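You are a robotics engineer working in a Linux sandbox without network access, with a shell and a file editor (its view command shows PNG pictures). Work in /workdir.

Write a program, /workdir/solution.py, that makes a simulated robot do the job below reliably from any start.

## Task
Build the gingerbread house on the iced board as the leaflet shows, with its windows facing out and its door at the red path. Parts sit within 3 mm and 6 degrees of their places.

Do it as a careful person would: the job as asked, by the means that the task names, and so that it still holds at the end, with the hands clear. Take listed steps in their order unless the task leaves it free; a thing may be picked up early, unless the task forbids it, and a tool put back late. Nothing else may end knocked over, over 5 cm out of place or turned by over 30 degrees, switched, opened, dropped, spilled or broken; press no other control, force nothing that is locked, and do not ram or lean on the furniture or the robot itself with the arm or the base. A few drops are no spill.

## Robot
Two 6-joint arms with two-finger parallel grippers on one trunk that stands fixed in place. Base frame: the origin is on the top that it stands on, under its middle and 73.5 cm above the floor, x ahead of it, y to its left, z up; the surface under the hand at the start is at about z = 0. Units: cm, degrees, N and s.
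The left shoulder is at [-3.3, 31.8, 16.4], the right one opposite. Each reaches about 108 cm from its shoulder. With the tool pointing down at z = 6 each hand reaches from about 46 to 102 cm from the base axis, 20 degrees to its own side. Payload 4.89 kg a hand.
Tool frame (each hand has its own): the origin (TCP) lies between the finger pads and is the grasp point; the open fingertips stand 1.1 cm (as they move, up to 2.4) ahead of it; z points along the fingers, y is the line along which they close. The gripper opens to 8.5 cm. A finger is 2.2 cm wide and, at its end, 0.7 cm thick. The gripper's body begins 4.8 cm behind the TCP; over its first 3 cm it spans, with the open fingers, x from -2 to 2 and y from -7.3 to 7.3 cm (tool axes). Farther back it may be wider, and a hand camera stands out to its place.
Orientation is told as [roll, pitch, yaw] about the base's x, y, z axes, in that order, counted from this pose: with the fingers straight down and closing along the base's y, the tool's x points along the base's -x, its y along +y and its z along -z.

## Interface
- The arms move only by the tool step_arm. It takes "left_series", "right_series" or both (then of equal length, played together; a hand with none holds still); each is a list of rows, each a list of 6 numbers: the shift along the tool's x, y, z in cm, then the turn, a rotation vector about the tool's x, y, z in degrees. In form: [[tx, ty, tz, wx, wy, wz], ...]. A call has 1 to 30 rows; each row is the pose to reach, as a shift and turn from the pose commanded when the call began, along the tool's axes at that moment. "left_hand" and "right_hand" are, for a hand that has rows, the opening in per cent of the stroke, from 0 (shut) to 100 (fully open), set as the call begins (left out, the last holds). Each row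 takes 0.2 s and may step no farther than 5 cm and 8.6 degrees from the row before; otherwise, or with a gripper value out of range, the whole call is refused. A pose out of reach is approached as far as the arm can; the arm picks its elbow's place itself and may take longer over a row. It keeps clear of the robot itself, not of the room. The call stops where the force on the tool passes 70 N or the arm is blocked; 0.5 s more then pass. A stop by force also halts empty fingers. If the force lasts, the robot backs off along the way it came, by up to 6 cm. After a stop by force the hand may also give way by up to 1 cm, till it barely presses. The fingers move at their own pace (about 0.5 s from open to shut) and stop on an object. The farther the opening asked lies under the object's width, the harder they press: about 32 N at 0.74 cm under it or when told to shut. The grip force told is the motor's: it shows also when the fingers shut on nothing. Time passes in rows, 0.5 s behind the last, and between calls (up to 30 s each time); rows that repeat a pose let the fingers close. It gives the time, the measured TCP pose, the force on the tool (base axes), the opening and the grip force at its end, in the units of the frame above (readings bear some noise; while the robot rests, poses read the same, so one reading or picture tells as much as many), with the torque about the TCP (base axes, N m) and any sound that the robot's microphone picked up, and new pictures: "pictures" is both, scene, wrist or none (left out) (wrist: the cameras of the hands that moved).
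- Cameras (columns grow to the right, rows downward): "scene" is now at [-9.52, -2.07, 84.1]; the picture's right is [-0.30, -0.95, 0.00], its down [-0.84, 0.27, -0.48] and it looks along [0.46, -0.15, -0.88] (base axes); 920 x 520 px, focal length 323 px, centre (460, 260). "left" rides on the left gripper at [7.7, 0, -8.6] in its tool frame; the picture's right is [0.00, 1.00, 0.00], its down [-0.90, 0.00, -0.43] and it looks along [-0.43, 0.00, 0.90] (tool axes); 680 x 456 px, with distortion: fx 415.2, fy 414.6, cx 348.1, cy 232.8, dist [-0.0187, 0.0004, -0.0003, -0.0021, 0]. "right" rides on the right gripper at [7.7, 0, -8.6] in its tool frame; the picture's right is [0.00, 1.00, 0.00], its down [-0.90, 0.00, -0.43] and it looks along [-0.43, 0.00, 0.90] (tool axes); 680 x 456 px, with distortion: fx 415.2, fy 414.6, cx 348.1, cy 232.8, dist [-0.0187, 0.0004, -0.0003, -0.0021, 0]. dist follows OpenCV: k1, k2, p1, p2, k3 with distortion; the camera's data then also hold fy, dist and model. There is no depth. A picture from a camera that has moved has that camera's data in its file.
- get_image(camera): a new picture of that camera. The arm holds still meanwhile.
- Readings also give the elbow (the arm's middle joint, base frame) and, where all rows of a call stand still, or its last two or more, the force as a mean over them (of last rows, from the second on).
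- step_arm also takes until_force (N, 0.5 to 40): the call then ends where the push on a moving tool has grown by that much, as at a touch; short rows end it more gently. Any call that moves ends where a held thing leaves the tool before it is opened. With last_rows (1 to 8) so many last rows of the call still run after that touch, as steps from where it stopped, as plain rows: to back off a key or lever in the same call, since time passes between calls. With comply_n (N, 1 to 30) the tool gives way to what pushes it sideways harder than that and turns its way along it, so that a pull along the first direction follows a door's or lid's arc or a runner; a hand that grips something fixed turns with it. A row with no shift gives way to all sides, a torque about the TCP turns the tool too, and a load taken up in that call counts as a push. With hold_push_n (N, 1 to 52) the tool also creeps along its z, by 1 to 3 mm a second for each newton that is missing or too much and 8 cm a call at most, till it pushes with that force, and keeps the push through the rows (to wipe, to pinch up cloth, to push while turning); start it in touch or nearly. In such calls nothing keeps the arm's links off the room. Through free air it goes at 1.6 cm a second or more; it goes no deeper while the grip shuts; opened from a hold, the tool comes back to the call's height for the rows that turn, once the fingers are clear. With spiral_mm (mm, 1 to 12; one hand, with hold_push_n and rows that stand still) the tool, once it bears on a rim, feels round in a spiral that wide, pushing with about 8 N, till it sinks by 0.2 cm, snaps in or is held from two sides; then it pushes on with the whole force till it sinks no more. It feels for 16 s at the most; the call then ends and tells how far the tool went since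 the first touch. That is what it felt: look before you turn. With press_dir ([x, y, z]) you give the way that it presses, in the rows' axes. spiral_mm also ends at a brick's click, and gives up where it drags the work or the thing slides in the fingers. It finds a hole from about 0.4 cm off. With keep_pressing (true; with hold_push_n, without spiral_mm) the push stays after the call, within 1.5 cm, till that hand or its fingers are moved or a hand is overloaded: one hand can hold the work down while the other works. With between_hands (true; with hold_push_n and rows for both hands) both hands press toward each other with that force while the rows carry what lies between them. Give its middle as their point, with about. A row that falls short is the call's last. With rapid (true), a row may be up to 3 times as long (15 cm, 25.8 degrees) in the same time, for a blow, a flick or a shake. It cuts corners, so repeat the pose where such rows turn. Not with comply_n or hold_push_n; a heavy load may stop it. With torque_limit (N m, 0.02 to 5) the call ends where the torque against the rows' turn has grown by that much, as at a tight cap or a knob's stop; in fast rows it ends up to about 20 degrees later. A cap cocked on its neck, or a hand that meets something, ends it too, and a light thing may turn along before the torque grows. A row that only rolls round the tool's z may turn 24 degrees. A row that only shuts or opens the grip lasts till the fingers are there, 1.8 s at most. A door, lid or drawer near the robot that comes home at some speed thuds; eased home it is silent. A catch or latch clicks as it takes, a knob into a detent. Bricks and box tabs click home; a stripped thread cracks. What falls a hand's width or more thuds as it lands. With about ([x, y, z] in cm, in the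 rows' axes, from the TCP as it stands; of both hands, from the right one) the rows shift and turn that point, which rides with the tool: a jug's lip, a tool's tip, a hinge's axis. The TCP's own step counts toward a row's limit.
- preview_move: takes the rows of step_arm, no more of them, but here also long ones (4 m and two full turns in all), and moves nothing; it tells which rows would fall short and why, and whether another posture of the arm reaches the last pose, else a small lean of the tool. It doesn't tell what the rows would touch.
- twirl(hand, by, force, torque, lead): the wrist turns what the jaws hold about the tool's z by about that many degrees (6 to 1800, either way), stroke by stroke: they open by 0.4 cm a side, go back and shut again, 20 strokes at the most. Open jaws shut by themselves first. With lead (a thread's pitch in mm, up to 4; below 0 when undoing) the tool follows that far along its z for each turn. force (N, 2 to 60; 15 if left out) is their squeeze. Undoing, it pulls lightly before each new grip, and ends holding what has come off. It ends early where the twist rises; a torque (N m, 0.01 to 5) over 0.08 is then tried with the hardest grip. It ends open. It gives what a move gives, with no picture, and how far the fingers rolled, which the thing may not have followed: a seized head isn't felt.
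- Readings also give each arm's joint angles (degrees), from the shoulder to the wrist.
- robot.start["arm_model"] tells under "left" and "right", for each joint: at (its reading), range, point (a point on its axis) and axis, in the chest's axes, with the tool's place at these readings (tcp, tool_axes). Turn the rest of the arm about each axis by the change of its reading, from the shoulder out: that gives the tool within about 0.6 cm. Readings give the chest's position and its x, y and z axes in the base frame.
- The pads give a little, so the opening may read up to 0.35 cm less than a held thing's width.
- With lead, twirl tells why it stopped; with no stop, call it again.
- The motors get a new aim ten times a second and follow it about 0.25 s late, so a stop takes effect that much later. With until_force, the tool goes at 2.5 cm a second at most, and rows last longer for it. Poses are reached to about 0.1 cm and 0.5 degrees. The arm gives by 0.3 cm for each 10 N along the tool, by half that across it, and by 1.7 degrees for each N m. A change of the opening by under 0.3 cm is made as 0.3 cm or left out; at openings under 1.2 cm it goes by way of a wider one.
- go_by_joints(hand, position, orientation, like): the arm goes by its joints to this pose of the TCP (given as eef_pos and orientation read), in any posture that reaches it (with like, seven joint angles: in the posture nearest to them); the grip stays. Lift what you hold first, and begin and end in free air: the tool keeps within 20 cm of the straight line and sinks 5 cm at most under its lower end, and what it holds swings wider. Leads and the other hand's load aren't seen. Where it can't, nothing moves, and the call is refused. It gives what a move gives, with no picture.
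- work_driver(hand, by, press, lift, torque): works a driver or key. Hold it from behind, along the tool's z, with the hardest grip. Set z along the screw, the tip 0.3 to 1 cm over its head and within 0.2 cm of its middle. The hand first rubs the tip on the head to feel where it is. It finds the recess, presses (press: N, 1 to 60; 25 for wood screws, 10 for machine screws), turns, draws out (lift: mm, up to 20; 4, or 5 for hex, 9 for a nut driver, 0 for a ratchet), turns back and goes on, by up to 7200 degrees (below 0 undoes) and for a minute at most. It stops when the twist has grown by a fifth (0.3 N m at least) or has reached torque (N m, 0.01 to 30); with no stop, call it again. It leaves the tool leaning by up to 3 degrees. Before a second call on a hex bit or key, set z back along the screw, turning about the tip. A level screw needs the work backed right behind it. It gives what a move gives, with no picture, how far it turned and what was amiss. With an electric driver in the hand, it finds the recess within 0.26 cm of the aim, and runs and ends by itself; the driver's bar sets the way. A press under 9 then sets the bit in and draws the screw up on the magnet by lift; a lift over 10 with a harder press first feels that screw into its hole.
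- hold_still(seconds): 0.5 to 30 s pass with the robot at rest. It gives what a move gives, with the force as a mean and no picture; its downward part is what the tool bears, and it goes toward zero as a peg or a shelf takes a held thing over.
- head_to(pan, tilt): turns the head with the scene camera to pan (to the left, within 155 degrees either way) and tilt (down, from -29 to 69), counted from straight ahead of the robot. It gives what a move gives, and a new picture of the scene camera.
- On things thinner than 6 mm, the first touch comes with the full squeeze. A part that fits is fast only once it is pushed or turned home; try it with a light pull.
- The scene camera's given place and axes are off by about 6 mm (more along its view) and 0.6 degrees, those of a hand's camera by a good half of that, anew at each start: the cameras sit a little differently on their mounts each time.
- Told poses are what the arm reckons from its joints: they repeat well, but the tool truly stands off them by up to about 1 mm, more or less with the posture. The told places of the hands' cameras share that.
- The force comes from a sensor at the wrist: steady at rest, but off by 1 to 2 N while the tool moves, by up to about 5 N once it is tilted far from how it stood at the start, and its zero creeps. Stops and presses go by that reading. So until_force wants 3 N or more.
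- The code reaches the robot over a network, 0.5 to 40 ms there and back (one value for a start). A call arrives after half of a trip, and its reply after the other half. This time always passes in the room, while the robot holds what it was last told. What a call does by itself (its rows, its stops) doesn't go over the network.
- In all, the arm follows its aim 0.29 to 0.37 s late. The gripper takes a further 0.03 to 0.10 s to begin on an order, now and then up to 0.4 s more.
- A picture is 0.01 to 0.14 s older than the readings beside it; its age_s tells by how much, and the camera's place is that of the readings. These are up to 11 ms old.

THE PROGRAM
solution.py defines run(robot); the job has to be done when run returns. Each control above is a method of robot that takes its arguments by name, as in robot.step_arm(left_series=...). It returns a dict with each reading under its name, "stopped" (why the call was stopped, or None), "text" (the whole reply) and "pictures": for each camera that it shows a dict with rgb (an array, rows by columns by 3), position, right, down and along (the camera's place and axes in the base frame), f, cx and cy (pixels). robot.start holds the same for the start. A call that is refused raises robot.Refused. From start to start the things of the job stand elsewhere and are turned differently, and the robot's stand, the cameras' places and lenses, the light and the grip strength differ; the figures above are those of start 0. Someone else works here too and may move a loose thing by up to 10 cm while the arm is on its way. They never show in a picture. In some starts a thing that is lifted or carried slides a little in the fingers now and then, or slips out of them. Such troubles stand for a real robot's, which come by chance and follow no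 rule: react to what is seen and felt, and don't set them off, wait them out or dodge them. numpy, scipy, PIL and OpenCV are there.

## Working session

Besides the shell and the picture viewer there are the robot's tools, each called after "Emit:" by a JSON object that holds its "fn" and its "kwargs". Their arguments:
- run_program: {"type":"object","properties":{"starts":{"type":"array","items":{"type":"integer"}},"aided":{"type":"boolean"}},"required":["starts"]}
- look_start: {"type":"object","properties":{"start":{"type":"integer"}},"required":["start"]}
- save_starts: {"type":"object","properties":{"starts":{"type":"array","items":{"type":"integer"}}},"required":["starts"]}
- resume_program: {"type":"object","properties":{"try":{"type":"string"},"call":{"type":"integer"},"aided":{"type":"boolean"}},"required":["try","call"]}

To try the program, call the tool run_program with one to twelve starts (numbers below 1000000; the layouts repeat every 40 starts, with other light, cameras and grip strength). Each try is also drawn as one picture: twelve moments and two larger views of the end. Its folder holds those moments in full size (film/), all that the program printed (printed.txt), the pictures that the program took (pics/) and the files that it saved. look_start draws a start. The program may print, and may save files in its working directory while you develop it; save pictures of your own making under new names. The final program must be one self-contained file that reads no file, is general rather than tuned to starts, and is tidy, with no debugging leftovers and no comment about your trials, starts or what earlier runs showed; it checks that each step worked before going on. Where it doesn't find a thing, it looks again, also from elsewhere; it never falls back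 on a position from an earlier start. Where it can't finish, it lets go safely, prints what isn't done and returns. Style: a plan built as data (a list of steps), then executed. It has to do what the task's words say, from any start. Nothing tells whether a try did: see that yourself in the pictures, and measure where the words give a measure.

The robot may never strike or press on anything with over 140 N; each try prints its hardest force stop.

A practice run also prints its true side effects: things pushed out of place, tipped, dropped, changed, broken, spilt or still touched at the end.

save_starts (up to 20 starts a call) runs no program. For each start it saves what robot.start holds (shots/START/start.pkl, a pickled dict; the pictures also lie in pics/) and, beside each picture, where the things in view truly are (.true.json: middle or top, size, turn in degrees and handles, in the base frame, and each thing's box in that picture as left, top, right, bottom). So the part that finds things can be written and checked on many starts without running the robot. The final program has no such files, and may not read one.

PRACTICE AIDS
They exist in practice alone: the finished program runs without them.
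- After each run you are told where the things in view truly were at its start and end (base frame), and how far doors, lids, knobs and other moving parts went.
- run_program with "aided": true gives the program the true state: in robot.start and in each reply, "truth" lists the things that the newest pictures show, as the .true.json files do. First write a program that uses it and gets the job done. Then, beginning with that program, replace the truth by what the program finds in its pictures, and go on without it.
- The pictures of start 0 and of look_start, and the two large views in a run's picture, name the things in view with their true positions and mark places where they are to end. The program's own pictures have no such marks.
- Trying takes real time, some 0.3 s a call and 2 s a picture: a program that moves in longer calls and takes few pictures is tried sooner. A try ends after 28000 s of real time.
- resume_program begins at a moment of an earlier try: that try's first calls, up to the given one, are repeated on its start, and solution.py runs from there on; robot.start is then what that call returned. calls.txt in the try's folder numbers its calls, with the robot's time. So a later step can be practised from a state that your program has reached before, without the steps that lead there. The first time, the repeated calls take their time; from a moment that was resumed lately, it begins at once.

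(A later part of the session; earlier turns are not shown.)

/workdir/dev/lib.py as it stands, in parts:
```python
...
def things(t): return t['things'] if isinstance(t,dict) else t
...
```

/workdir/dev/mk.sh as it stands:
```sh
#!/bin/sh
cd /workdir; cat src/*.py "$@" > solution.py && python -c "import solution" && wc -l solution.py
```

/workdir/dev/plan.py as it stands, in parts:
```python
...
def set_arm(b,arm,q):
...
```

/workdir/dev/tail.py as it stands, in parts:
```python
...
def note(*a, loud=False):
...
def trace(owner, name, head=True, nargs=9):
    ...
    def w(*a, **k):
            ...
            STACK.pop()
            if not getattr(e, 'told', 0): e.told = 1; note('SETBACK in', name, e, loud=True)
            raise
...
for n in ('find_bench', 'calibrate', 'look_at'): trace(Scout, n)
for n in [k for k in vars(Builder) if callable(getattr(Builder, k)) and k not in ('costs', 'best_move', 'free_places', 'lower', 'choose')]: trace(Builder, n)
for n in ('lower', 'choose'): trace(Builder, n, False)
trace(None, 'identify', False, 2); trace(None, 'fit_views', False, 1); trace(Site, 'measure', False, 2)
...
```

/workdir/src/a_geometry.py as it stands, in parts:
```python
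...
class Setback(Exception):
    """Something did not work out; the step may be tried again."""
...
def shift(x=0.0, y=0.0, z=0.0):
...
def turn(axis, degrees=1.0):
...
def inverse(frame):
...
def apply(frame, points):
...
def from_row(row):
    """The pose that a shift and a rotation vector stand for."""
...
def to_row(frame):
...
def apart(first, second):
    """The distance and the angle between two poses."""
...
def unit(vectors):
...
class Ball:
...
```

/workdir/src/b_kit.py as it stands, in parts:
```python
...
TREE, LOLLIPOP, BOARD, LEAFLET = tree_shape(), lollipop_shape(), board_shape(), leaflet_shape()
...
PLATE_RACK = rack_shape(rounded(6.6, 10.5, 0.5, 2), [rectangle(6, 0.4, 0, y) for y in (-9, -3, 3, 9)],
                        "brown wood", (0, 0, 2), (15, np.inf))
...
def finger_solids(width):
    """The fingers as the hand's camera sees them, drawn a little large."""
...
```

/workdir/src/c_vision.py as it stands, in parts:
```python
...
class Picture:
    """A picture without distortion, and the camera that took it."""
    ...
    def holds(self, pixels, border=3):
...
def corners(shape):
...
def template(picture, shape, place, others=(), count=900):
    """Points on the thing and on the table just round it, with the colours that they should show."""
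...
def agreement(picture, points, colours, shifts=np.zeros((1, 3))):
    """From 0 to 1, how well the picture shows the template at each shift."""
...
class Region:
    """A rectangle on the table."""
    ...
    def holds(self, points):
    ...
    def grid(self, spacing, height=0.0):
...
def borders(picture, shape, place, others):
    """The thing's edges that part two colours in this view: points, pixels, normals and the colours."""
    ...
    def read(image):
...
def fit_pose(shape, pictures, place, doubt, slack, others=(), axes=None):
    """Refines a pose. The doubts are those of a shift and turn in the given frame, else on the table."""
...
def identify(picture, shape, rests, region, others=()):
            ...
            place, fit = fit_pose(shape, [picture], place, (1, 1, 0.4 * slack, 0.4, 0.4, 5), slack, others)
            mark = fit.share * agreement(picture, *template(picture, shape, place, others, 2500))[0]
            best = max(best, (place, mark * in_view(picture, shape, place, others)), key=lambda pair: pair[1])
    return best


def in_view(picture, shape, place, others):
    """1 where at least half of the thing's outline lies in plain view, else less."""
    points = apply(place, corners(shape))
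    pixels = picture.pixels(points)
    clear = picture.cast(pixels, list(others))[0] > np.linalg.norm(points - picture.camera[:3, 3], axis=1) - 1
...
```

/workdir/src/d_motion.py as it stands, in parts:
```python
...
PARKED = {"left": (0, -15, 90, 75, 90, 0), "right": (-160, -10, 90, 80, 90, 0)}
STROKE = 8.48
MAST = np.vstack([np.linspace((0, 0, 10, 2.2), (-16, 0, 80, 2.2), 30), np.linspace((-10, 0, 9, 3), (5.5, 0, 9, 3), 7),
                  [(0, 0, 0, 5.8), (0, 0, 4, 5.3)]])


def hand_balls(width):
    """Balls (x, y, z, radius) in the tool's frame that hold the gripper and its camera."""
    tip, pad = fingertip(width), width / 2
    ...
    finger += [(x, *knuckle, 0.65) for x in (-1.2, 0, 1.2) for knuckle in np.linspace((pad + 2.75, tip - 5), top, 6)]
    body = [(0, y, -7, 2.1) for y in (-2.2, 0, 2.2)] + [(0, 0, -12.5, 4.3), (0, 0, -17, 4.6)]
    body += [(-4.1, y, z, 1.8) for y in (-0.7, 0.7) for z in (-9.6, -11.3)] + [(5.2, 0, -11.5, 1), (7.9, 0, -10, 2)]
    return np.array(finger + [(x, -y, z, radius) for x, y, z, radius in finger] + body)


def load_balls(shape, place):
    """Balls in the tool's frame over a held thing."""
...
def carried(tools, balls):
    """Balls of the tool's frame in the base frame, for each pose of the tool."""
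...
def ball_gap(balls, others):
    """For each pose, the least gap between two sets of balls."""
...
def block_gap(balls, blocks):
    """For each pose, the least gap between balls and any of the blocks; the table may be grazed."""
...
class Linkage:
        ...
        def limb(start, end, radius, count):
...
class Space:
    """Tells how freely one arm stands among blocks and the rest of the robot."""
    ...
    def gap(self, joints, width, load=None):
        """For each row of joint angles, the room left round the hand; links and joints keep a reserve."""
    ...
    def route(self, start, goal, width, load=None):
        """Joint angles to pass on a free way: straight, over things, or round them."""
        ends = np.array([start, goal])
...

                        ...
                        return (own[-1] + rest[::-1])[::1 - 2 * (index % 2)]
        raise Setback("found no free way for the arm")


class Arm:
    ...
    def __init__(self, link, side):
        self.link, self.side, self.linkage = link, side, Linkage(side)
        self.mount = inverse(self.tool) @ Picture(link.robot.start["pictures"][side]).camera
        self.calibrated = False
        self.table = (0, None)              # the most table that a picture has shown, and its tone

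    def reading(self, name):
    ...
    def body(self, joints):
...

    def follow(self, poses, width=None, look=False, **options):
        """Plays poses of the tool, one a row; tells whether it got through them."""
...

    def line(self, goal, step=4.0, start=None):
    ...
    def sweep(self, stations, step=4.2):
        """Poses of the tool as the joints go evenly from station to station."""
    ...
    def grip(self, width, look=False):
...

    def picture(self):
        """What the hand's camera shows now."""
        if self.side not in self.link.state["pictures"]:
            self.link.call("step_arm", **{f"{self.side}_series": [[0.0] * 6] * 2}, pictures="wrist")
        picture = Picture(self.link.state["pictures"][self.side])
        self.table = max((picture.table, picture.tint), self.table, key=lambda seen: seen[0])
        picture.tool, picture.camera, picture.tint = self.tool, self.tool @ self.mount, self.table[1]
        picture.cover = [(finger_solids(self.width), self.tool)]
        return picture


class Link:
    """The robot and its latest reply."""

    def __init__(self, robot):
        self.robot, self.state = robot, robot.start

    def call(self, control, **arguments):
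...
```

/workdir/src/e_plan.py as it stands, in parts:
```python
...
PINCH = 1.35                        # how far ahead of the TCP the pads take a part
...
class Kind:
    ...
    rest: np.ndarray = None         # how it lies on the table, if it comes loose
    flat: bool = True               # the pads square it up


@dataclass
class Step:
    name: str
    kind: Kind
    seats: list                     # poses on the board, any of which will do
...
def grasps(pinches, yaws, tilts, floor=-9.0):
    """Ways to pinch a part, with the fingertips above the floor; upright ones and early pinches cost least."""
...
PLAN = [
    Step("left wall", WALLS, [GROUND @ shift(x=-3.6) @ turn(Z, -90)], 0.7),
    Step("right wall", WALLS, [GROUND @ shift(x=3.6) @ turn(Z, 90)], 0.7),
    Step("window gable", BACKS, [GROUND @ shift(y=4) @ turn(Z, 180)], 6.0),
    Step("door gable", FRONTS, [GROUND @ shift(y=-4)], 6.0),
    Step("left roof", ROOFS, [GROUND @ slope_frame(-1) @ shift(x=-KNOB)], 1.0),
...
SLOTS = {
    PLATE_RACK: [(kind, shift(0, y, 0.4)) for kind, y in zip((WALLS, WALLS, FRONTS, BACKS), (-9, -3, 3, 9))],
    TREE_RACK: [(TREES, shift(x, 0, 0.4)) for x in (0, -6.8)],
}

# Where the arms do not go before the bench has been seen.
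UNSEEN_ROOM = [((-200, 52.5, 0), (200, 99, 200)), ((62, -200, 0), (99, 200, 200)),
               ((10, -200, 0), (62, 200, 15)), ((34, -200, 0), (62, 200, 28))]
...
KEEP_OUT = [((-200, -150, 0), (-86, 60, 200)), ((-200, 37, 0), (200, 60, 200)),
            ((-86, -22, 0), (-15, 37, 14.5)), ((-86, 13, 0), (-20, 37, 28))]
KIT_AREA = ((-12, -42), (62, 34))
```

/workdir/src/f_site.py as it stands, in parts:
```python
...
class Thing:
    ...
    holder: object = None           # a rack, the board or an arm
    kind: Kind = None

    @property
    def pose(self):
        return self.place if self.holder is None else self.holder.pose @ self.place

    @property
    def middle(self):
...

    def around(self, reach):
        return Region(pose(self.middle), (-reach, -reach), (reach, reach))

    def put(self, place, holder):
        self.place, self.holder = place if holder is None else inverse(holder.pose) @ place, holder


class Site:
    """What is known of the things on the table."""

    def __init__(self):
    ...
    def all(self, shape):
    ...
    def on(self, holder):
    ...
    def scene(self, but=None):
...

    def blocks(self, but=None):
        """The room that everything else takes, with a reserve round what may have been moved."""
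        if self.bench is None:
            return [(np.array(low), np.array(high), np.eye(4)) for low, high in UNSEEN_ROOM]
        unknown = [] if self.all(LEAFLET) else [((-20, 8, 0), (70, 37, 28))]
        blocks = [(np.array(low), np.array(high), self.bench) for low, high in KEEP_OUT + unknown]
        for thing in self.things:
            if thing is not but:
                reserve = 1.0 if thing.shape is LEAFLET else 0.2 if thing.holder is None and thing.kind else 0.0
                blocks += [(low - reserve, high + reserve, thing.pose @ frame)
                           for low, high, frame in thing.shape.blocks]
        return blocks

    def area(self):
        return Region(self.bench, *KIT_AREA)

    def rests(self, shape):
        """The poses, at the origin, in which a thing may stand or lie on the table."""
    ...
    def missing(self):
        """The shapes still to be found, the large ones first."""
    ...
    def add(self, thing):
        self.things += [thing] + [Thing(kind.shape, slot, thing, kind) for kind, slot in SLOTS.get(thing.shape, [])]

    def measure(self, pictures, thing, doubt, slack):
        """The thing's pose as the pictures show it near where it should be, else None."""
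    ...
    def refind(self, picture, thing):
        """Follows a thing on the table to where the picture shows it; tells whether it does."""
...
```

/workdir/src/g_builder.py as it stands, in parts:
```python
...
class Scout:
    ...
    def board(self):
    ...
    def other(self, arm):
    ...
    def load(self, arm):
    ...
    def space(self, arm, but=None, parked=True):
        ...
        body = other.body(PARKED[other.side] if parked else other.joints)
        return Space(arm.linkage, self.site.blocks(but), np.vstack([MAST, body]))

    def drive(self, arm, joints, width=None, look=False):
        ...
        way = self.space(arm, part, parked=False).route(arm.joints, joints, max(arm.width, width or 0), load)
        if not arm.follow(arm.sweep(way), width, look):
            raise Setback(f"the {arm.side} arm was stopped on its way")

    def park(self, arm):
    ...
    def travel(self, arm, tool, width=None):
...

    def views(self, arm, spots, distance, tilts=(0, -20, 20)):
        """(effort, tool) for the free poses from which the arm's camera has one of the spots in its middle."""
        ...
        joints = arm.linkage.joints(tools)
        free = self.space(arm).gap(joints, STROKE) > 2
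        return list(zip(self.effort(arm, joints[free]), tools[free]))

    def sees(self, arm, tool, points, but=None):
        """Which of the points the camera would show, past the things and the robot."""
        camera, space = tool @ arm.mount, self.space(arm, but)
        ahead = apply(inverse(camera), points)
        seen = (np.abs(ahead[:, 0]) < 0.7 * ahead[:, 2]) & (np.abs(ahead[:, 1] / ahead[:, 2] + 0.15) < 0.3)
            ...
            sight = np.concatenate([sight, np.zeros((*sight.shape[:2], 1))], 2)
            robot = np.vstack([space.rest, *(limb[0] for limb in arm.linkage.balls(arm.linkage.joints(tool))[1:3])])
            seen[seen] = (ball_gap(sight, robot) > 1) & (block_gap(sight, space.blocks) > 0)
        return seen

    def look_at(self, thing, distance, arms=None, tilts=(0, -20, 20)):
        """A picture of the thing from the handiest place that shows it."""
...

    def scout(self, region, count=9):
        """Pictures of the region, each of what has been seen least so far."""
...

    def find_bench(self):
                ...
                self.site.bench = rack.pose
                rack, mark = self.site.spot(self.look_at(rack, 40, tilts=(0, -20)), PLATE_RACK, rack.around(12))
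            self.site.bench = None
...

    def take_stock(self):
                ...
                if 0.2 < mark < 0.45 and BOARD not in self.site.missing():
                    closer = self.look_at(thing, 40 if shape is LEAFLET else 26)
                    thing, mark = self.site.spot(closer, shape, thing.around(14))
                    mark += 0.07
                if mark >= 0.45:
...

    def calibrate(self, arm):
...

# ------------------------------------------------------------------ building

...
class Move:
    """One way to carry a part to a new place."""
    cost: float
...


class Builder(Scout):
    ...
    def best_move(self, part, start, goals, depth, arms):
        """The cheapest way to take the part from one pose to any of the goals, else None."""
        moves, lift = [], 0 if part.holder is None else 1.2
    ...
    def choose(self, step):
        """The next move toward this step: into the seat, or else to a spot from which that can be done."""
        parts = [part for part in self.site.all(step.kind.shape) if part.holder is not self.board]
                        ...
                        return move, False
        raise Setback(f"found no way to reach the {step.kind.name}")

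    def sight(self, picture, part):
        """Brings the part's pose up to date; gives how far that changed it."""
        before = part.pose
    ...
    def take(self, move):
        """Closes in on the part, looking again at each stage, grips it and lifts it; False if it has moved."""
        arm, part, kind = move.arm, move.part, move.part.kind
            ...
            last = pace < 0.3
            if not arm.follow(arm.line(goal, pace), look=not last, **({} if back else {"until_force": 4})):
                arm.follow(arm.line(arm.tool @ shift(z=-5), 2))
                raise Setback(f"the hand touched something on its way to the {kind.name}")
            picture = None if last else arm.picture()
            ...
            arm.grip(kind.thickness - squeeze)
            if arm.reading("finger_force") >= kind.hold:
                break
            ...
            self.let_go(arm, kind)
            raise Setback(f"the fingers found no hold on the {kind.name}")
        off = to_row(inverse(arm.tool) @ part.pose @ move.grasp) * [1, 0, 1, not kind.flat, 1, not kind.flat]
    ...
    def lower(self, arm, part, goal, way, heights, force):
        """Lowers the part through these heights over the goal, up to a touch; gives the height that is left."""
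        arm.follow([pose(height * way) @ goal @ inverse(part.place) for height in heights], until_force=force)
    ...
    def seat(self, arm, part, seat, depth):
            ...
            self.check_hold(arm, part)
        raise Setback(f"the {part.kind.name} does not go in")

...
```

View /tmp/a.png

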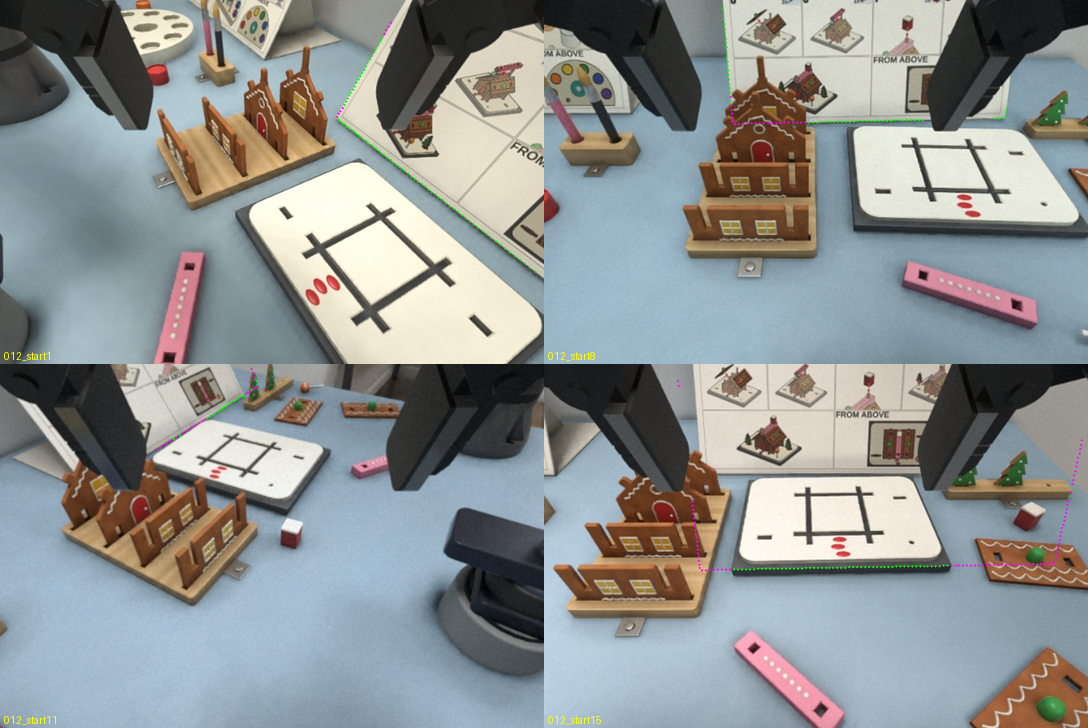

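```bash
cd /workdir && cp -r src /tmp/src_012 && python - <<'E'
import re
def sub(f,a,b,n=1):
    s=open(f).read(); assert s.count(a)>=1,(f,a); open(f,'w').write(s.replace(a,b) if n==0 else s.replace(a,b,n))
# vision
sub('src/c_vision.py','''            mark = fit.share * agreement(picture, *template(picture, shape, place, others, 2500))[0]
            best = max(best, (place, mark * in_view(picture, shape, place, others)), key=lambda pair: pair[1])
''','''            mark = fit.share * agreement(picture, *template(picture, shape, place, others, 2500))[0]
            mark *= in_view(picture, shape, place, others) * min(1, 0.5 / fit.doubt[:2].max())
            best = max(best, (place, mark), key=lambda pair: pair[1])
''')
sub('src/c_vision.py','''    """1 where at least half of the thing's outline lies in plain view, else less."""
    points = apply(place, corners(shape))
''','''    """1 where at least half of the thing's lower outline lies in plain view, else less."""
    points = apply(place, corners(shape))
    points = points[points[:, 2] < 8]
''')
# motion
sub('src/d_motion.py','''        self.mount = inverse(self.tool) @ Picture(link.robot.start["pictures"][side]).camera
''','''        self.latest = Picture(link.robot.start["pictures"][side])
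        self.mount = inverse(self.tool) @ self.latest.camera
''')
sub('src/d_motion.py','''    def follow(self, poses''','''    def cover(self):
        """The arm as it hides things from the other hand's camera."""
        balls = np.vstack([self.linkage.balls(self.joints)[3][0], self.body(self.joints)[-BODY_BALLS:]])
        return [(finger_solids(self.width), self.tool), ([Ball(None, ball[3], ball[:3]) for ball in balls], np.eye(4))]

    def follow(self, poses''')
sub('src/d_motion.py','''        balls = np.vstack([self.linkage.balls(self.joints)[3][0], self.body(self.joints)[-BODY_BALLS:]])
''','''        balls = np.vstack([self.linkage.balls(self.joints)[3][0], carried(self.tool[None], GRIPPER_BODY)[0]])
''')
sub('src/d_motion.py','''    body = [(0, y, -7, 2.1) for y in (-2.2, 0, 2.2)] + [(0, 0, -12.5, 4.3), (0, 0, -17, 4.6)]
    body += [(-4.1, y, z, 1.8) for y in (-0.7, 0.7) for z in (-9.6, -11.3)] + [(5.2, 0, -11.5, 1), (7.9, 0, -10, 2)]
    return np.array(finger + [(x, -y, z, radius) for x, y, z, radius in finger] + body)
''','''    return np.vstack([finger, np.multiply(finger, [1, -1, 1, 1]), GRIPPER_BODY])
''')
sub('src/d_motion.py','''                  [(0, 0, 0, 5.8), (0, 0, 4, 5.3)]])
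''','''                  [(0, 0, 0, 5.8), (0, 0, 4, 5.3)]])
GRIPPER_BODY = np.array([(0, y, -7, 2.1) for y in (-2.2, 0, 2.2)] + [(0, 0, -12.5, 4.3), (0, 0, -17, 4.6)]
                        + [(-4.1, y, z, 1.8) for y in (-0.7, 0.7) for z in (-9.6, -11.3)]
                        + [(5.2, 0, -11.5, 1), (7.9, 0, -10, 2)])
''')
s=open('src/d_motion.py').read()
a=s.index('    def picture(self):'); b=s.index('class Link:')
s=s[:a]+'''    def picture(self):
        """What the hand's camera shows now."""
        if self.side not in self.link.state["pictures"]:
            self.link.call("step_arm", **{f"{self.side}_series": [[0.0] * 6] * 2}, pictures="wrist")
        self.latest = Picture(self.link.state["pictures"][self.side])
        self.table = max((self.latest.table, self.latest.tint), self.table, key=lambda seen: seen[0])
        self.latest.tint = self.table[1]
        return self.view_from(self.tool)

    def view_from(self, tool):
        """The latest picture as if it were taken with the tool there."""
        picture = copy(self.latest)
        picture.tool, picture.camera, picture.cover = tool, tool @ self.mount, [(finger_solids(self.width), tool)]
        return picture


'''+s[b:]
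open('src/d_motion.py','w').write(s)
# site
s=open('src/f_site.py').read()
a=s.index('    def blocks(self, but=None):'); b=s.index('    def area(self):')
s=s[:a]+'''    def blocks(self, but=None):
        """The room that the other things take, with a reserve round those that may have been moved."""
        blocks = []
        for thing in self.things:
            if thing is not but:
                reserve = 1.0 if thing.shape is LEAFLET else 0.2 if thing.holder is None and thing.kind else 0.0
                blocks += [(low - reserve, high + reserve, thing.pose @ frame)
                           for low, high, frame in thing.shape.blocks]
        return blocks

    def keep_out(self):
        if self.bench is None:
            return [(np.array(low), np.array(high), np.eye(4)) for low, high in UNSEEN_ROOM]
        boxes = KEEP_OUT if self.all(LEAFLET) else KEEP_OUT + [UNSEEN_LEAFLET]
        return [(np.array(low), np.array(high), self.bench) for low, high in boxes]

'''+s[b:]
s=s.replace('''    kind: Kind = None

''','''    kind: Kind = None
    depth: float = 0.0              # how far it sticks in its holder
    done: bool = False

''',1)
s=s.replace('''    def around(self, reach):''','''    @property
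    def way_out(self):
        return self.pose[:3, 2] if self.depth else Z

    def around(self, reach):''',1)
s=s.replace('''[Thing(kind.shape, slot, thing, kind) for kind, slot in SLOTS.get(thing.shape, [])]''','''[Thing(kind.shape, slot, thing, kind, SLOT_DEPTH)
                                  for kind, slot in SLOTS.get(thing.shape, [])]''')
s=s.replace('''    def put(self, place, holder):
        self.place, self.holder = place if holder is None else inverse(holder.pose) @ place, holder
''','''    def put(self, place, holder):
        self.place, self.holder = place if holder is None else inverse(holder.pose) @ place, holder

    def offset(self, place):
        """How far its middle lies from where this pose would have it, and by what angle it is turned."""
        return np.linalg.norm(apply(place @ inverse(self.pose), self.middle) - self.middle), apart(self.pose, place)[1]
''')
open('src/f_site.py','w').write(s)
sub('src/e_plan.py','''# Where the arms do not go''','''SLOT_DEPTH = 1.2

# Where the arms do not go''')
sub('src/e_plan.py','''}

SLOT_DEPTH''','''}
SLOT_DEPTH''')
sub('src/e_plan.py','''KIT_AREA =''','''UNSEEN_LEAFLET = ((-20, 8, 0), (70, 37, 28))
KIT_AREA =''')
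s=open('src/g_builder.py').read()
a=s.index('# ------------------------------------------------------------------ building')
s=s[:a].rstrip()+'\n'
s=s.replace('''        return Space(arm.linkage, self.site.blocks(but), np.vstack([MAST, body]))''','''        return Space(arm.linkage, self.site.keep_out() + self.site.blocks(but), np.vstack([MAST, body]))''')
s=s.replace('''    def views(self, arm, spots, distance, tilts=(0, -20, 20)):''','''    def views(self, arm, spots, distance, tilts=(0, -20, 20), space=None):''')
s=s.replace('''        free = self.space(arm).gap(joints, STROKE) > 2''','''        free = (space or self.space(arm)).gap(joints, STROKE) > 2''')
s=s.replace('''        camera, space = tool @ arm.mount, self.space(arm, but)
''','''        camera, other = tool @ arm.mount, self.other(arm)
''')
s=s.replace('''            robot = np.vstack([space.rest, *(limb[0] for limb in arm.linkage.balls(arm.linkage.joints(tool))[1:3])])
            seen[seen] = (ball_gap(sight, robot) > 1) & (block_gap(sight, space.blocks) > 0)''','''            limbs = [limb[0] for limb in arm.linkage.balls(arm.linkage.joints(tool))[1:3]]
            robot = np.vstack([MAST, other.body(PARKED[other.side]), *limbs])
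            seen[seen] = (ball_gap(sight, robot) > 1) & (block_gap(sight, self.site.blocks(but)) > 0)''')
a=s.index('    def look_at('); b=s.index('    def scout(')
s=s[:a]+'''    def look_at(self, thing, distance, tilts=(0, -20, 20)):
        """A picture of the thing from the handiest place that shows it, else None."""
        spot = apply(thing.pose, [thing.shape.spot])
        for farther in (1, 1.3, 1.7):
            options = [(effort, arm, tool) for arm in self.arms
                       for effort, tool in self.views(arm, spot, farther * distance, tilts)]
            for _, arm, tool in sorted(options, key=lambda option: option[0]):
                if self.sees(arm, tool, spot + 2 * Z, thing)[0]:
                    return self.travel(arm, tool, STROKE)
        return None

    def confirm(self, thing, distance, tilts=(0, -20, 20)):
        """Takes a better look at what may be a thing; gives it with its new mark."""
        picture = self.look_at(thing, distance, tilts)
        return (thing, 0.0) if picture is None else self.site.spot(picture, thing.shape, thing.around(14))

'''+s[b:]
s=s.replace('''rack, mark = self.site.spot(self.look_at(rack, 40, tilts=(0, -20)), PLATE_RACK, rack.around(12))''','''rack, mark = self.confirm(rack, 40, (0, -20))''')
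s=s.replace('''                    closer = self.look_at(thing, 40 if shape is LEAFLET else 26)
                    thing, mark = self.site.spot(closer, shape, thing.around(14))
                    mark += 0.07''','''                    thing, mark = self.confirm(thing, *((48, (-20, -35)) if shape is LEAFLET else (26,)))
                    mark += 0.07''')
open('src/g_scout.py','w').write(s)
import os; os.remove('src/g_builder.py')
E
cat > src/h_builder.py <<'E'


# ------------------------------------------------------------------ building

BACK_OFF = 7.5                      # from a grasp to where the hand looks at it
HOVER = 1.5                         # from a seat's mouth to where the part waits over it
NUDGES = [(0, 0), (0, 0), (0.12, 0), (-0.12, 0), (0, 0.12), (0, -0.12), (0.25, 0), (-0.25, 0), (0, 0.25), (0, -0.25)]


@dataclass
class Move:
    """One way to carry a part to a new place."""
    cost: float
    arm: Arm
    part: Thing
    grasp: np.ndarray
    goal: np.ndarray


class Planner(Scout):
    """Chooses the arm, the grasp and the place for each move."""

    def costs(self, arm, part, place, depth):
        """For each grasp, how tight it is to take or leave the part there, stuck in that deep."""
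        kind, space, way = part.kind, self.space(arm, part), place[:3, 2] if depth else Z
        tools = place @ np.array([grasp for _, grasp in kind.grasps])
        gaps, home = np.full(len(tools), 9.0), arm.linkage.joints(tools)
        stations = [(tools @ shift(z=-back), kind.thickness + 2) for back in np.linspace(0, BACK_OFF, 4)]
        stations += [(pose(out * way) @ tools, kind.thickness) for out in np.linspace(1, depth + 2, 3)]
        for poses, width in stations:
            good = gaps > 0
            if good.any():
                joints = arm.linkage.joints(poses)
                gaps[good] = np.minimum(gaps[good], space.gap(joints[good], width))
                gaps[~(np.abs(joints - home).max(1) < 40)] = -1
        stretch = np.nan_to_num(np.maximum(0, 45 - home[:, 2]) / 15)
        return np.where(gaps > 0, 3 * np.maximum(0, 1 - gaps) + stretch, np.inf)

    def best_move(self, part, start, goals, depth, arms):
        """The cheapest way to take the part from one pose to any of the goals, else None."""
        moves = []
        for arm in arms:
            taking = self.costs(arm, part, start, part.depth) + [cost for cost, _ in part.kind.grasps]
            for goal in goals if np.isfinite(taking).any() else ():
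                costs = taking + self.costs(arm, part, goal, depth)
                for index in np.flatnonzero(np.isfinite(costs)):
                    grasp = part.kind.grasps[index][1]
                    first, last = arm.linkage.joints([start @ grasp, goal @ grasp])
                    effort = self.effort(arm, first) + np.abs(last - first).max() / 200
                    moves.append(Move(costs[index] + effort, arm, part, grasp, goal))
        return min(moves, key=lambda move: move.cost, default=None)

    def free_places(self, part, near):
        """Poses in which the part could lie on a clear spot of the table, the nearest first."""
        spots = Region(self.site.bench, (-8, -36), (52, 10)).grid(3)
        points = np.c_[spots, np.zeros(len(spots))][:, None]
        reach = np.linalg.norm(corners(part.shape), axis=1).max()
        blocks = [(low - 9 * Z, high + 9 * Z, frame) for low, high, frame in self.space(self.arms[0], part).blocks]
        robot = np.vstack([self.space(arm).rest for arm in self.arms])
        spots = spots[(block_gap(points + [0, 0, 8, 0], blocks) > reach + 2) & (ball_gap(points, robot) > reach + 6)]
        return [pose(spot) @ turn(Z, yaw) @ part.kind.rest
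                for spot in spots[np.argsort(np.linalg.norm(spots - near, axis=1))][:60:2] for yaw in range(0, 360, 45)]

    def choose(self, step):
        """The next move toward this step: into the seat, or else to a spot from which that can be done."""
        parts = [part for part in self.site.all(step.kind.shape) if not part.done]
        parts = [part for part in parts if part.holder is self.board] or parts
        seats = [self.board.pose @ seat for seat in step.seats]
        sure = [arm for arm in self.arms if arm.calibrated]
        moves = [self.best_move(part, part.pose, seats, step.depth, sure) for part in parts]
        if any(moves):
            return min(filter(None, moves), key=lambda move: move.cost), True
        for part in parts if step.kind.rest is not None else ():
            for place in self.free_places(part, (part.middle + self.board.middle) / 2):
                move = self.best_move(part, part.pose, [place], 0, self.arms)
                if move and self.best_move(part, place, seats, step.depth, sure):
                    return move, False
        raise Setback(f"found no way to reach the {step.kind.name}")

    def lookout(self, arm, part, goal):
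        """A pose from which the free hand's camera shows how the held part sits in the fingers, else None."""
        watcher, tool = self.other(arm), goal @ inverse(part.place)
        stations = arm.linkage.joints([arm.tool, tool, tool @ shift(z=-BACK_OFF)])
        space = self.space(watcher)
        space.rest = np.vstack([MAST, *map(arm.body, stations)])
        others, options = self.site.scene(part) + arm.cover(), []
        for distance in (24, 32, 42):
            for effort, view in self.views(watcher, [part.middle], distance, (-15, -30, -45), space):
                picture = watcher.view_from(view)
                facing = abs(picture.camera[:3, 2] @ arm.tool[:3, 1])
                if facing > 0.35 * (part.kind.thickness < 1):
                    count = len(borders(picture, part.shape, part.pose, others)[0])
                    options.append((count * (0.3 + facing) / (2 + effort), count, view))
        _, count, view = max(options, key=lambda option: option[0], default=(0, 0, None))
        return view if count >= 12 else None


class Builder(Planner):
    """Takes parts and sets them in."""

    def sight(self, picture, part):
        """Brings the part's pose up to date; gives how far that changed it."""
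        before = part.pose
        if part.holder is not None:
            self.site.refind(picture, part.holder)
            place = self.site.measure([picture], part, (0.15, 0.05, 0.02, 0.4, 0.1, 0.4), 0.25)
            if place is not None:
                part.put(place, part.holder)
        elif not self.site.refind(picture, part):
            self.relocate(part)
            return np.inf, np.inf
        if part.shape is LOLLIPOP and part.holder is None:      # it looks alike all round its stick
            stick = part.pose[:3, 2]
            level = unit(np.cross(Z, stick))
            part.place = pose(part.pose[:3, 3], np.c_[level, np.cross(stick, level), stick])
        return apart(before, part.pose)

    def relocate(self, thing):
        """Looks from farther off for a thing that is not where it was; failing that it counts as missing."""
        picture = self.look_at(thing, 34)
        if picture is None or not self.site.refind(picture, thing):
            if not self.site.on(thing):
                self.site.things.remove(thing)
            raise Setback("something is not where it was")

    def take(self, move):
        """Closes in on the part, looking again at each stage, grips it and lifts it; False if it has moved."""
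        arm, part, kind = move.arm, move.part, move.part.kind
        picture = self.travel(arm, part.pose @ move.grasp @ shift(z=-BACK_OFF), kind.thickness + 2)
        for back, leeway, pace in ((3.6, 1.5, 2.0), (0, 0.3, 0.4), (0, 0.4, 0.2)):
            if (np.array(self.sight(picture, part)) > (leeway, 10)).any():
                return False
            last = pace < 0.3
            way = arm.line(part.pose @ move.grasp @ shift(z=-back), pace)
            if not arm.follow(way, look=not last, **({} if back else {"until_force": 4})):
                arm.back_off(5)
                raise Setback(f"the hand touched something on its way to the {kind.name}")
            picture = None if last else arm.picture()
        for squeeze in kind.squeezes:
            arm.grip(max(kind.thickness + 0.4, 1.3))
            arm.grip(kind.thickness - squeeze)
            if arm.reading("finger_force") >= kind.hold:
                break
        else:
            self.let_go(arm, kind)
            raise Setback(f"the fingers found no hold on the {kind.name}")
        off = to_row(inverse(arm.tool) @ part.pose @ move.grasp) * kind.play
        lifted = pose((part.depth + 2) * part.way_out) @ arm.tool
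        part.home = (part.holder, part.place, part.depth)
        part.place, part.holder = from_row(off) @ inverse(move.grasp), arm
        arm.follow(arm.line(lifted, 0.6), look=True)
        self.gauge(arm, part)
        return True

    def gauge(self, arm, part, watcher=None):
        """Checks that the part is still held, and follows any slide of it in the fingers."""
        if not arm.holds(part.kind):
            raise Setback(f"the {part.kind.name} slipped out of the fingers")
        pictures = [arm.picture()] if part.kind.thickness > 1 else []     # its own camera sees a plate edge-on
        pictures += [] if watcher is None else [self.watch(watcher)]
        if pictures:
            pinch, doubt = arm.tool @ shift(z=PINCH), np.maximum(part.kind.play * [0.3, 0, 0.4, 3, 5, 3], 0.06)
            _, fit = fit_pose(part.shape, pictures, part.pose, doubt, 0.8, self.site.scene(part), pinch)
            change = pinch @ from_row(fit.values * part.kind.play) @ inverse(pinch)
            points = apply(part.pose, corners(part.shape))
            if fit.share > 0.45 and np.linalg.norm(apply(change, points) - points, axis=1).max() > 0.12:
                part.put(change @ part.pose, arm)

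    def watch(self, watcher):
        """The free hand's picture, its camera's place set right by the board."""
        picture = watcher.picture()
        picture.cover = picture.cover + self.other(watcher).cover()
        seen = self.site.measure([picture], self.board, (0.15, 0.15, 0.12, 0.15, 0.15, 0.3), 0.3)
        if seen is not None:
            picture.camera = self.board.pose @ inverse(seen) @ picture.camera
        return picture

    def let_go(self, arm, kind):
        arm.grip(kind.thickness + 1.4)
        arm.back_off(BACK_OFF)

    def lower(self, arm, part, goal, way, heights):
        """Lowers the part through these heights over the goal, up to a touch; gives the height that is left."""
        poses = [pose(height * way) @ goal @ inverse(part.place) for height in heights]
        arm.follow(poses, until_force=3.5 if part.kind.hold < 5 else 6)
        return (part.pose[:3, 3] - goal[:3, 3]) @ way

    def lay_down(self, arm, part, goal):
        self.travel(arm, shift(z=2) @ goal @ inverse(part.place))
        self.gauge(arm, part)
        self.lower(arm, part, goal, Z, np.r_[1.6, 1.2, 0.8, np.arange(0.5, 0, -0.08)])
        part.put(goal, None)
        part.depth = 0
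        self.let_go(arm, part.kind)

    def hover(self, arm, part, holder, seat, depth):
        """Brings the part over its seat, in two stages and with a look at each."""
        for height in (depth + HOVER + 3, depth + HOVER):
            before = holder.pose
            picture = self.travel(arm, holder.pose @ seat @ shift(z=height) @ inverse(part.place))
            self.gauge(arm, part)
            if not self.site.refind(picture, holder) and height == depth + HOVER:
                raise Setback(f"the {part.kind.name}'s seat is out of sight")
        if apart(before, holder.pose)[0] > 0.8:
            raise Setback(f"the {part.kind.name}'s seat has moved")

    def seat(self, arm, part, holder, seat, depth):
        """Sets the held part into its seat on the board or in a rack and lets go; gives a picture of it."""
        self.hover(arm, part, holder, seat, depth)
        goal, watcher = holder.pose @ seat, self.other(arm)
        lookout = self.lookout(arm, part, goal)
        if lookout is None:
            watcher = None
        else:
            self.drive(watcher, watcher.linkage.joints(lookout)[0], STROKE, look=True)
        height, heights = depth + HOVER, creep(depth)
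        for nudge in NUDGES:
            self.gauge(arm, part, watcher)
            aim = goal @ shift(*nudge)
            arm.follow(arm.line(aim @ shift(z=height) @ inverse(part.place), 0.3))
            left = self.lower(arm, part, aim, goal[:3, 2], heights[heights < height])
            if left < 0.2 and arm.holds(part.kind):
                break
            height = min(left + 0.45, depth + HOVER)
            arm.follow(arm.line(aim @ shift(z=height) @ inverse(part.place), 0.2))
        else:
            arm.follow(arm.line(goal @ shift(z=depth + HOVER) @ inverse(part.place), 0.3))
            raise Setback(f"the {part.kind.name} does not go in")
        part.put(goal, holder)
        part.depth = depth
        self.let_go(arm, part.kind)
        own = [arm.picture()]
        return own if watcher is None else own + [self.watch(watcher)]

    def sits(self, part, pictures):
        """Whether the pictures show the part in its seat; if they show it beside that, it is noted there."""
        doubt = (0.2, 0.2, 0.25, 3, 3, 3)
        place = self.site.measure(pictures, part, doubt, 0.5)
        for distance in (22, 30) if place is None else ():
            picture = self.look_at(part, distance, (-20, -35))
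            if picture is not None and self.site.refind(picture, part.holder):
                place = self.site.measure([picture], part, np.multiply(doubt, 2), 1.0)
            if place is not None:
                break
        if place is None:
            self.site.things.remove(part)
            raise Setback(f"the {part.kind.name} is not on the board")
        if (np.array(part.offset(place)) < (0.3, 6)).all():
            return True
        part.put(place, part.holder)
        return False

    def clear_hands(self):
        """Puts back what the hands hold; what has slipped out counts as missing."""
        for arm in self.arms:
            part = self.load(arm)
            if part is None:
                continue
            if not arm.holds(part.kind):
                self.site.things.remove(part)
            elif part.kind.rest is None:
                self.seat(arm, part, *part.home)
            else:
                joints = [(arm.linkage.joints(place @ inverse(part.place)), place)
                          for place in self.free_places(part, part.middle)]
                space = self.space(arm, part)
                places = [place for angles, place in joints if space.gap(angles, part.kind.thickness + 2)[0] > 0.3]
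                if not places:
                    raise Setback(f"found no place for the {part.kind.name}")
                self.lay_down(arm, part, min(places[:24], key=lambda place: apart(place, part.pose)[1]))

    def do(self, step):
        """Works at one step of the plan till it is seen to be done."""
        for _ in range(8):
            try:
                self.clear_hands()
                self.take_stock()
                move, final = self.choose(step)
                seat = inverse(self.board.pose) @ move.goal
                if not self.take(move):
                    continue
                if not final:
                    self.lay_down(move.arm, move.part, move.goal)
                elif self.sits(move.part, self.seat(move.arm, move.part, self.board, seat, step.depth)):
                    move.part.done = True
                    return
            except Setback as setback:
                print(f"{step.name}: {setback}")
        raise Setback(f"gave up on the {step.name}")


def creep(depth):
    """Heights by which to lower a part into a seat that deep: slowly at the seat's mouth and near its floor."""
    heights = [depth + HOVER]
    while heights[-1] > 0:
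        slow = abs(heights[-1] - depth) < 0.45 or heights[-1] < 1.1
        heights.append(max(heights[-1] - (0.07 if slow else 0.2), 0))
    return np.array(heights)


def run(robot):
    builder = Builder(robot)
    builder.find_bench()
    builder.take_stock()
    for arm in sorted(builder.arms, key=lambda arm: builder.effort(arm, arm.joints)):
        builder.calibrate(arm)
    for step in PLAN:
        builder.do(step)
    for arm in builder.arms:
        builder.park(arm)
E
python - <<'E'
def sub(f,a,b,n=1):
    s=open(f).read(); assert s.count(a)>=1,(f,a); open(f,'w').write(s.replace(a,b,n))
sub('/workdir/src/d_motion.py','''    def picture(self):''','''    def holds(self, kind):
        return self.reading("finger_force") >= 0.4 * kind.hold

    def back_off(self, distance):
        self.follow(self.line(self.tool @ shift(z=-distance), 1.5), look=True)

    def picture(self):''')
sub('/workdir/src/e_plan.py','''    flat: bool = True               # the pads square it up
''','''    flat: bool = True               # the pads square it up

    @property
    def play(self):
        """In which of the tool's three shifts and three turns it can sit askew between the pads."""
        return np.array([1, 0, 1, not self.flat, 1, not self.flat], float)
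''')
sub('/workdir/src/f_site.py','''    done: bool = False
''','''    home: tuple = None              # the holder, place and depth that it was taken from
    done: bool = False
''')
E
cat dev/plan.py
```

```text
exec(open('/workdir/dev/lib.py').read())
class FakeRobot:
    def __init__(s,n): s.start=pickle.load(open(f'/workdir/shots/{n}/start.pkl','rb'))
def set_arm(b,arm,q):
    T=arm.linkage.chain(q)[0][0]; b.link.state[arm.side+'_eef_pos']=T[:3,3]; b.link.state[arm.side+'_orientation']=Rotation.from_matrix(T[:3,:3]@DOWN).as_euler('xyz',degrees=True)
def world(n):
    b=Builder(FakeRobot(n)); T=start_truth(n); S=b.site
    extra=json.load(open('/workdir/dev/layouts.json')) if os.path.exists('/workdir/dev/layouts.json') else {}
    T=extra.get(str(n),T)
    w=min([t['centre'] for t in T if t['name']=='gingerbread wall']); S.bench=shift(w[0]+9,w[1])@turn(Z,-90)
    for sh,P in ((PLATE_RACK,S.bench),(TREE_RACK,shift(w[0]+20,w[1]-47)@turn(Z,-90))):
        t=Thing(sh,P); S.things+=[t]+[Thing(k.shape,s,t,k) for k,s in SLOTS[sh]]
    for t in T:
        sh=SH.get(t['name']); kind=next((s.kind for s in PLAN if s.kind.shape is sh),None)
        if sh is LOLLIPOP:
            P=turn(Z,t['yaw']+LOLLY_YAW)@kind.rest; S.things.append(Thing(sh,shift(*t['centre'][:2])@pose(P[:3,2]*[1.6,1.6,0])@P,None,kind))
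        elif sh in(BOARD,LEAFLET,ROOF,WAFER,CHIMNEY): S.things.append(Thing(sh,tpose(t),None,kind))
    if not S.all(LEAFLET): S.things.append(Thing(LEAFLET,S.bench@shift(22,24)))
    for a in b.arms:
        set_arm(b,a,PARKED[a.side]); a.calibrated=True
    return b
LOLLY_YAW=0
def tilt(T): return np.degrees(np.arccos(np.clip(-T[2,2],-1,1)))
if __name__=='__main__':
  for n in map(int,sys.argv[1:]):
    b=world(n); out=[]; t0=time.process_time()
    for st in PLAN:
        if not [p for p in b.site.all(st.kind.shape) if p.holder is not b.board]: out.append('-'); continue
        for k in range(2):
            try: m,final=b.choose(st)
            except Setback as e: out.append('FAIL:'+st.name); break
            try:
                set_arm(b,b.other(m.arm),PARKED[b.other(m.arm).side]); q=m.arm.linkage.joints([m.part.pose@m.grasp@shift(z=-7.5),shift(z=3)@m.part.pose@m.grasp,(m.goal@shift(z=st.depth+1.2) if final else shift(z=2)@m.goal)@m.grasp,m.goal@m.grasp@shift(z=-7.5)])
                b.space(m.arm).route(m.arm.joints,q[0],4); b.space(m.arm,m.part).route(q[1],q[2],1.5,load_balls(m.part.shape,inverse(m.grasp))); r=''
            except Setback: r='NOROUTE'
            out.append(f"{'' if final else 'STAGE'}{m.arm.side[0]}{m.cost:.1f}/{tilt(m.part.pose@m.grasp):.0f}{r}")
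            set_arm(b,m.arm,q[3]); m.part.put(m.goal,b.board if final else None)
            if final: break
    print(n,f'{time.process_time()-t0:.0f}s',' '.join(out),flush=True)
```

```bash
cd /workdir && python - <<'E'
def sub(f,a,b,n=1):
    s=open(f).read(); assert s.count(a)>=1,(f,a); open(f,'w').write(s.replace(a,b,n))
sub('src/h_builder.py','''        pictures = [arm.picture()] if part.kind.thickness > 1 else []     # its own camera sees a plate edge-on
        pictures += [] if watcher is None else [self.watch(watcher)]
''','''        pictures = [] if watcher is None else [self.watch(watcher)]
        pictures += [arm.picture()] if part.kind.thickness > 1 else []    # its own camera sees a plate edge-on
''')
sub('dev/plan.py','Thing(k.shape,s,t,k)','Thing(k.shape,s,t,k,1.2)')
sub('dev/plan.py','''            out.append(f"{''','''            if final:
                set_arm(b,m.arm,m.arm.linkage.joints(m.goal@shift(z=st.depth+HOVER)@m.grasp)[0]); b.link.state[m.arm.side+'_grip_width']=st.kind.thickness
                m.part.place,m.part.holder=inverse(m.grasp),m.arm; w=b.other(m.arm); v=b.lookout(m.arm,m.part,m.goal)
                if v is None: r+='!BLIND'
                else:
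                    p=w.view_from(v); r+=f"[{len(borders(p,m.part.shape,m.part.pose,b.site.scene(m.part)+m.arm.cover())[0])}]"
                    try: b.space(w,parked=False).route(w.joints,w.linkage.joints(v)[0],STROKE)
                    except Setback: r+='WNOROUTE'
            out.append(f"{''')
sub('dev/plan.py','m.part.put(m.goal,b.board if final else None)','m.part.put(m.goal,b.board if final else None); m.part.done=final')
sub('dev/tail.py',"for n in [k for k in vars(Builder) if callable(getattr(Builder, k)) and k not in ('costs', 'best_move', 'free_places', 'lower', 'choose')]: trace(Builder, n)\nfor n in ('lower', 'choose'): trace(Builder, n, False)",
"for n in [k for k in vars(Builder) if callable(getattr(Builder, k)) and k not in ('lower', 'watch')]: trace(Builder, n)\ntrace(Builder, 'lower', False); trace(Planner, 'choose', False); trace(Planner, 'lookout', False, 0)")
sub('dev/tail.py',"note('SETBACK in', name, e, loud=True)","note('SETBACK in', name, e)")
E
(python dev/plan.py 0 2 3 7 8 9 > /tmp/p1.txt &  python dev/plan.py 11 12 13 24 29 31 > /tmp/p2.txt; wait); cat /tmp/p1.txt /tmp/p2.txt
```

```text
0 16s l0.6/0[159] l2.4/15[81] l1.2/0[181] l0.3/0[162] l0.8/40[114] r1.7/40[116] r0.5/0[82] r0.5/0[14] r0.3/0[29] r0.5/0[17] STAGEr2.3/15 r1.1/45[22]
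2 14s l0.8/0[165] l2.4/15[106] l0.5/0[162] l1.0/0[177] l1.4/26[80] l0.9/40[116] l0.3/0[81] l0.9/0[14] l0.2/0[20] r1.2/0[27] r3.2/69[14]
3 18s l0.7/0[126] l2.4/15[83] l1.1/0[182] l0.3/0[165] l0.7/40[114] l1.6/26[79] l0.4/0[81] l0.5/0[14] l0.5/0[27] l0.8/0[25] STAGEr2.9/15 r1.1/45[35]
7 15s l0.8/0[140] r3.5/15[95] r1.0/0[57] r0.4/0[147] r1.0/40[31] r1.8/42[127] l3.8/30[22]WNOROUTE l2.3/15[21] r1.1/0[18] r0.4/0!BLIND -
8 10s l0.7/0[149] r3.6/15[93] r1.1/0[55] r0.4/0[145] r1.0/40[47] r2.9/10[111] l1.9/0[82] r1.5/0[16] r0.3/0[28] r0.4/0!BLIND -
9 10s r1.1/0[114] r2.4/15[106] r1.0/0[59] r0.4/0[57] r0.8/40[17] r0.7/40[73] - r0.4/0[15] r0.3/0[16] r0.4/0!BLIND FAIL:lollipop
11 16s l1.1/0[178] l2.1/15[130] l0.9/0[161] l0.5/0[176] l1.0/40[130] l1.4/40[152] l0.2/0[84] l0.7/0[14] l1.0/0[25] r1.2/0[41] r3.8/65[20]
12 20s l0.6/0[137] l2.4/15[90] l1.2/0[180] l0.4/0[125] l0.7/40[113] r1.4/40[130] FAIL:ridge wafer l1.1/0[14] l0.9/0[41] r1.1/0[13] r4.9/69[19]
13 24s l0.7/0[137] l2.4/15[85] l1.2/0[174] l0.3/0[166] l0.8/40[126] l2.1/52[101]WNOROUTE l0.7/0[84] l0.5/0[15] l0.5/0[27] l0.8/0[28] r2.6/80[35]
24 8s l0.7/0[138] r3.6/15[90] r1.0/0[56] r0.4/0[158] r0.8/40[34] - l2.1/0[80] r1.2/0!BLIND r0.3/0[28] r0.4/0[14] -
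29 13s l0.7/0[140] r3.6/15[95] r1.1/0[48] r0.4/0[150] r1.0/40[36] r2.8/35[119] - l2.3/15[22] r1.1/0[29] r0.4/0!BLIND FAIL:lollipop
31 10s r1.1/0[115] r2.4/15[99] r1.0/0[60] r0.4/0[57] r1.0/40[28] r2.1/52[90] FAIL:ridge wafer r0.5/0[15] r0.3/0[16] r0.4/0!BLIND r1.1/45!BLIND
```

```bash
cd /workdir && python - <<'E'
def sub(f,a,b,n=1):
    s=open(f).read(); assert s.count(a)>=1,(f,a); open(f,'w').write(s.replace(a,b,n))
sub('src/h_builder.py','''                    options.append((count * (0.3 + facing) / (2 + effort), count, view))
        _, count, view = max(options, key=lambda option: option[0], default=(0, 0, None))
        return view if count >= 12 else None
''','''                    options += [(count * (0.3 + facing) / (2 + effort), view)] * (count >= 10)
        for _, view in sorted(options, key=lambda option: -option[0])[:12:3]:
            if space.route(watcher.joints, watcher.linkage.joints(view)[0], STROKE) is not None:
                return view
        return None
''')
sub('src/d_motion.py','''        raise Setback("found no free way for the arm")
''','''        return None
''')
sub('src/d_motion.py','''"""Joint angles to pass on a free way: straight, over things, or round them."""''','''"""Joint angles to pass on a free way: straight, over things or round them; None if there is none."""''')
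sub('src/g_scout.py','''        if not arm.follow(arm.sweep(way), width, look):
            raise Setback(f"the {arm.side} arm was stopped on its way")''','''        if way is None:
            raise Setback(f"found no free way for the {arm.side} arm")
        if not arm.follow(arm.sweep(way), width, look):
            raise Setback(f"the {arm.side} arm was stopped on its way")''')
s=open('dev/plan.py').read()
s=s.replace('''b.space(m.arm).route(m.arm.joints,q[0],4); b.space(m.arm,m.part).route(q[1],q[2],1.5,load_balls(m.part.shape,inverse(m.grasp))); r=\'\'''','''r='' if b.space(m.arm).route(m.arm.joints,q[0],4) and b.space(m.arm,m.part).route(q[1],q[2],1.5,load_balls(m.part.shape,inverse(m.grasp))) else 'NOROUTE\'''')
open('dev/plan.py','w').write(s)
E
dev/mk.sh dev/tail.py && python dev/plan.py 7 13
```

```text
1673 solution.py
7 16s l0.8/0[140] r3.5/15[95] r1.0/0[57] r0.4/0[147] r1.0/40[31] r1.8/42[127] l3.8/30!BLIND l2.3/15[21] r1.1/0[18] r0.4/0!BLIND -
13 52s l0.7/0[137] l2.4/15[85] l1.2/0[174] l0.3/0[166] l0.8/40[126] l2.1/52!BLIND l0.7/0[84] l0.5/0[15] l0.5/0[27] l0.8/0[28] r2.6/80[35]
```

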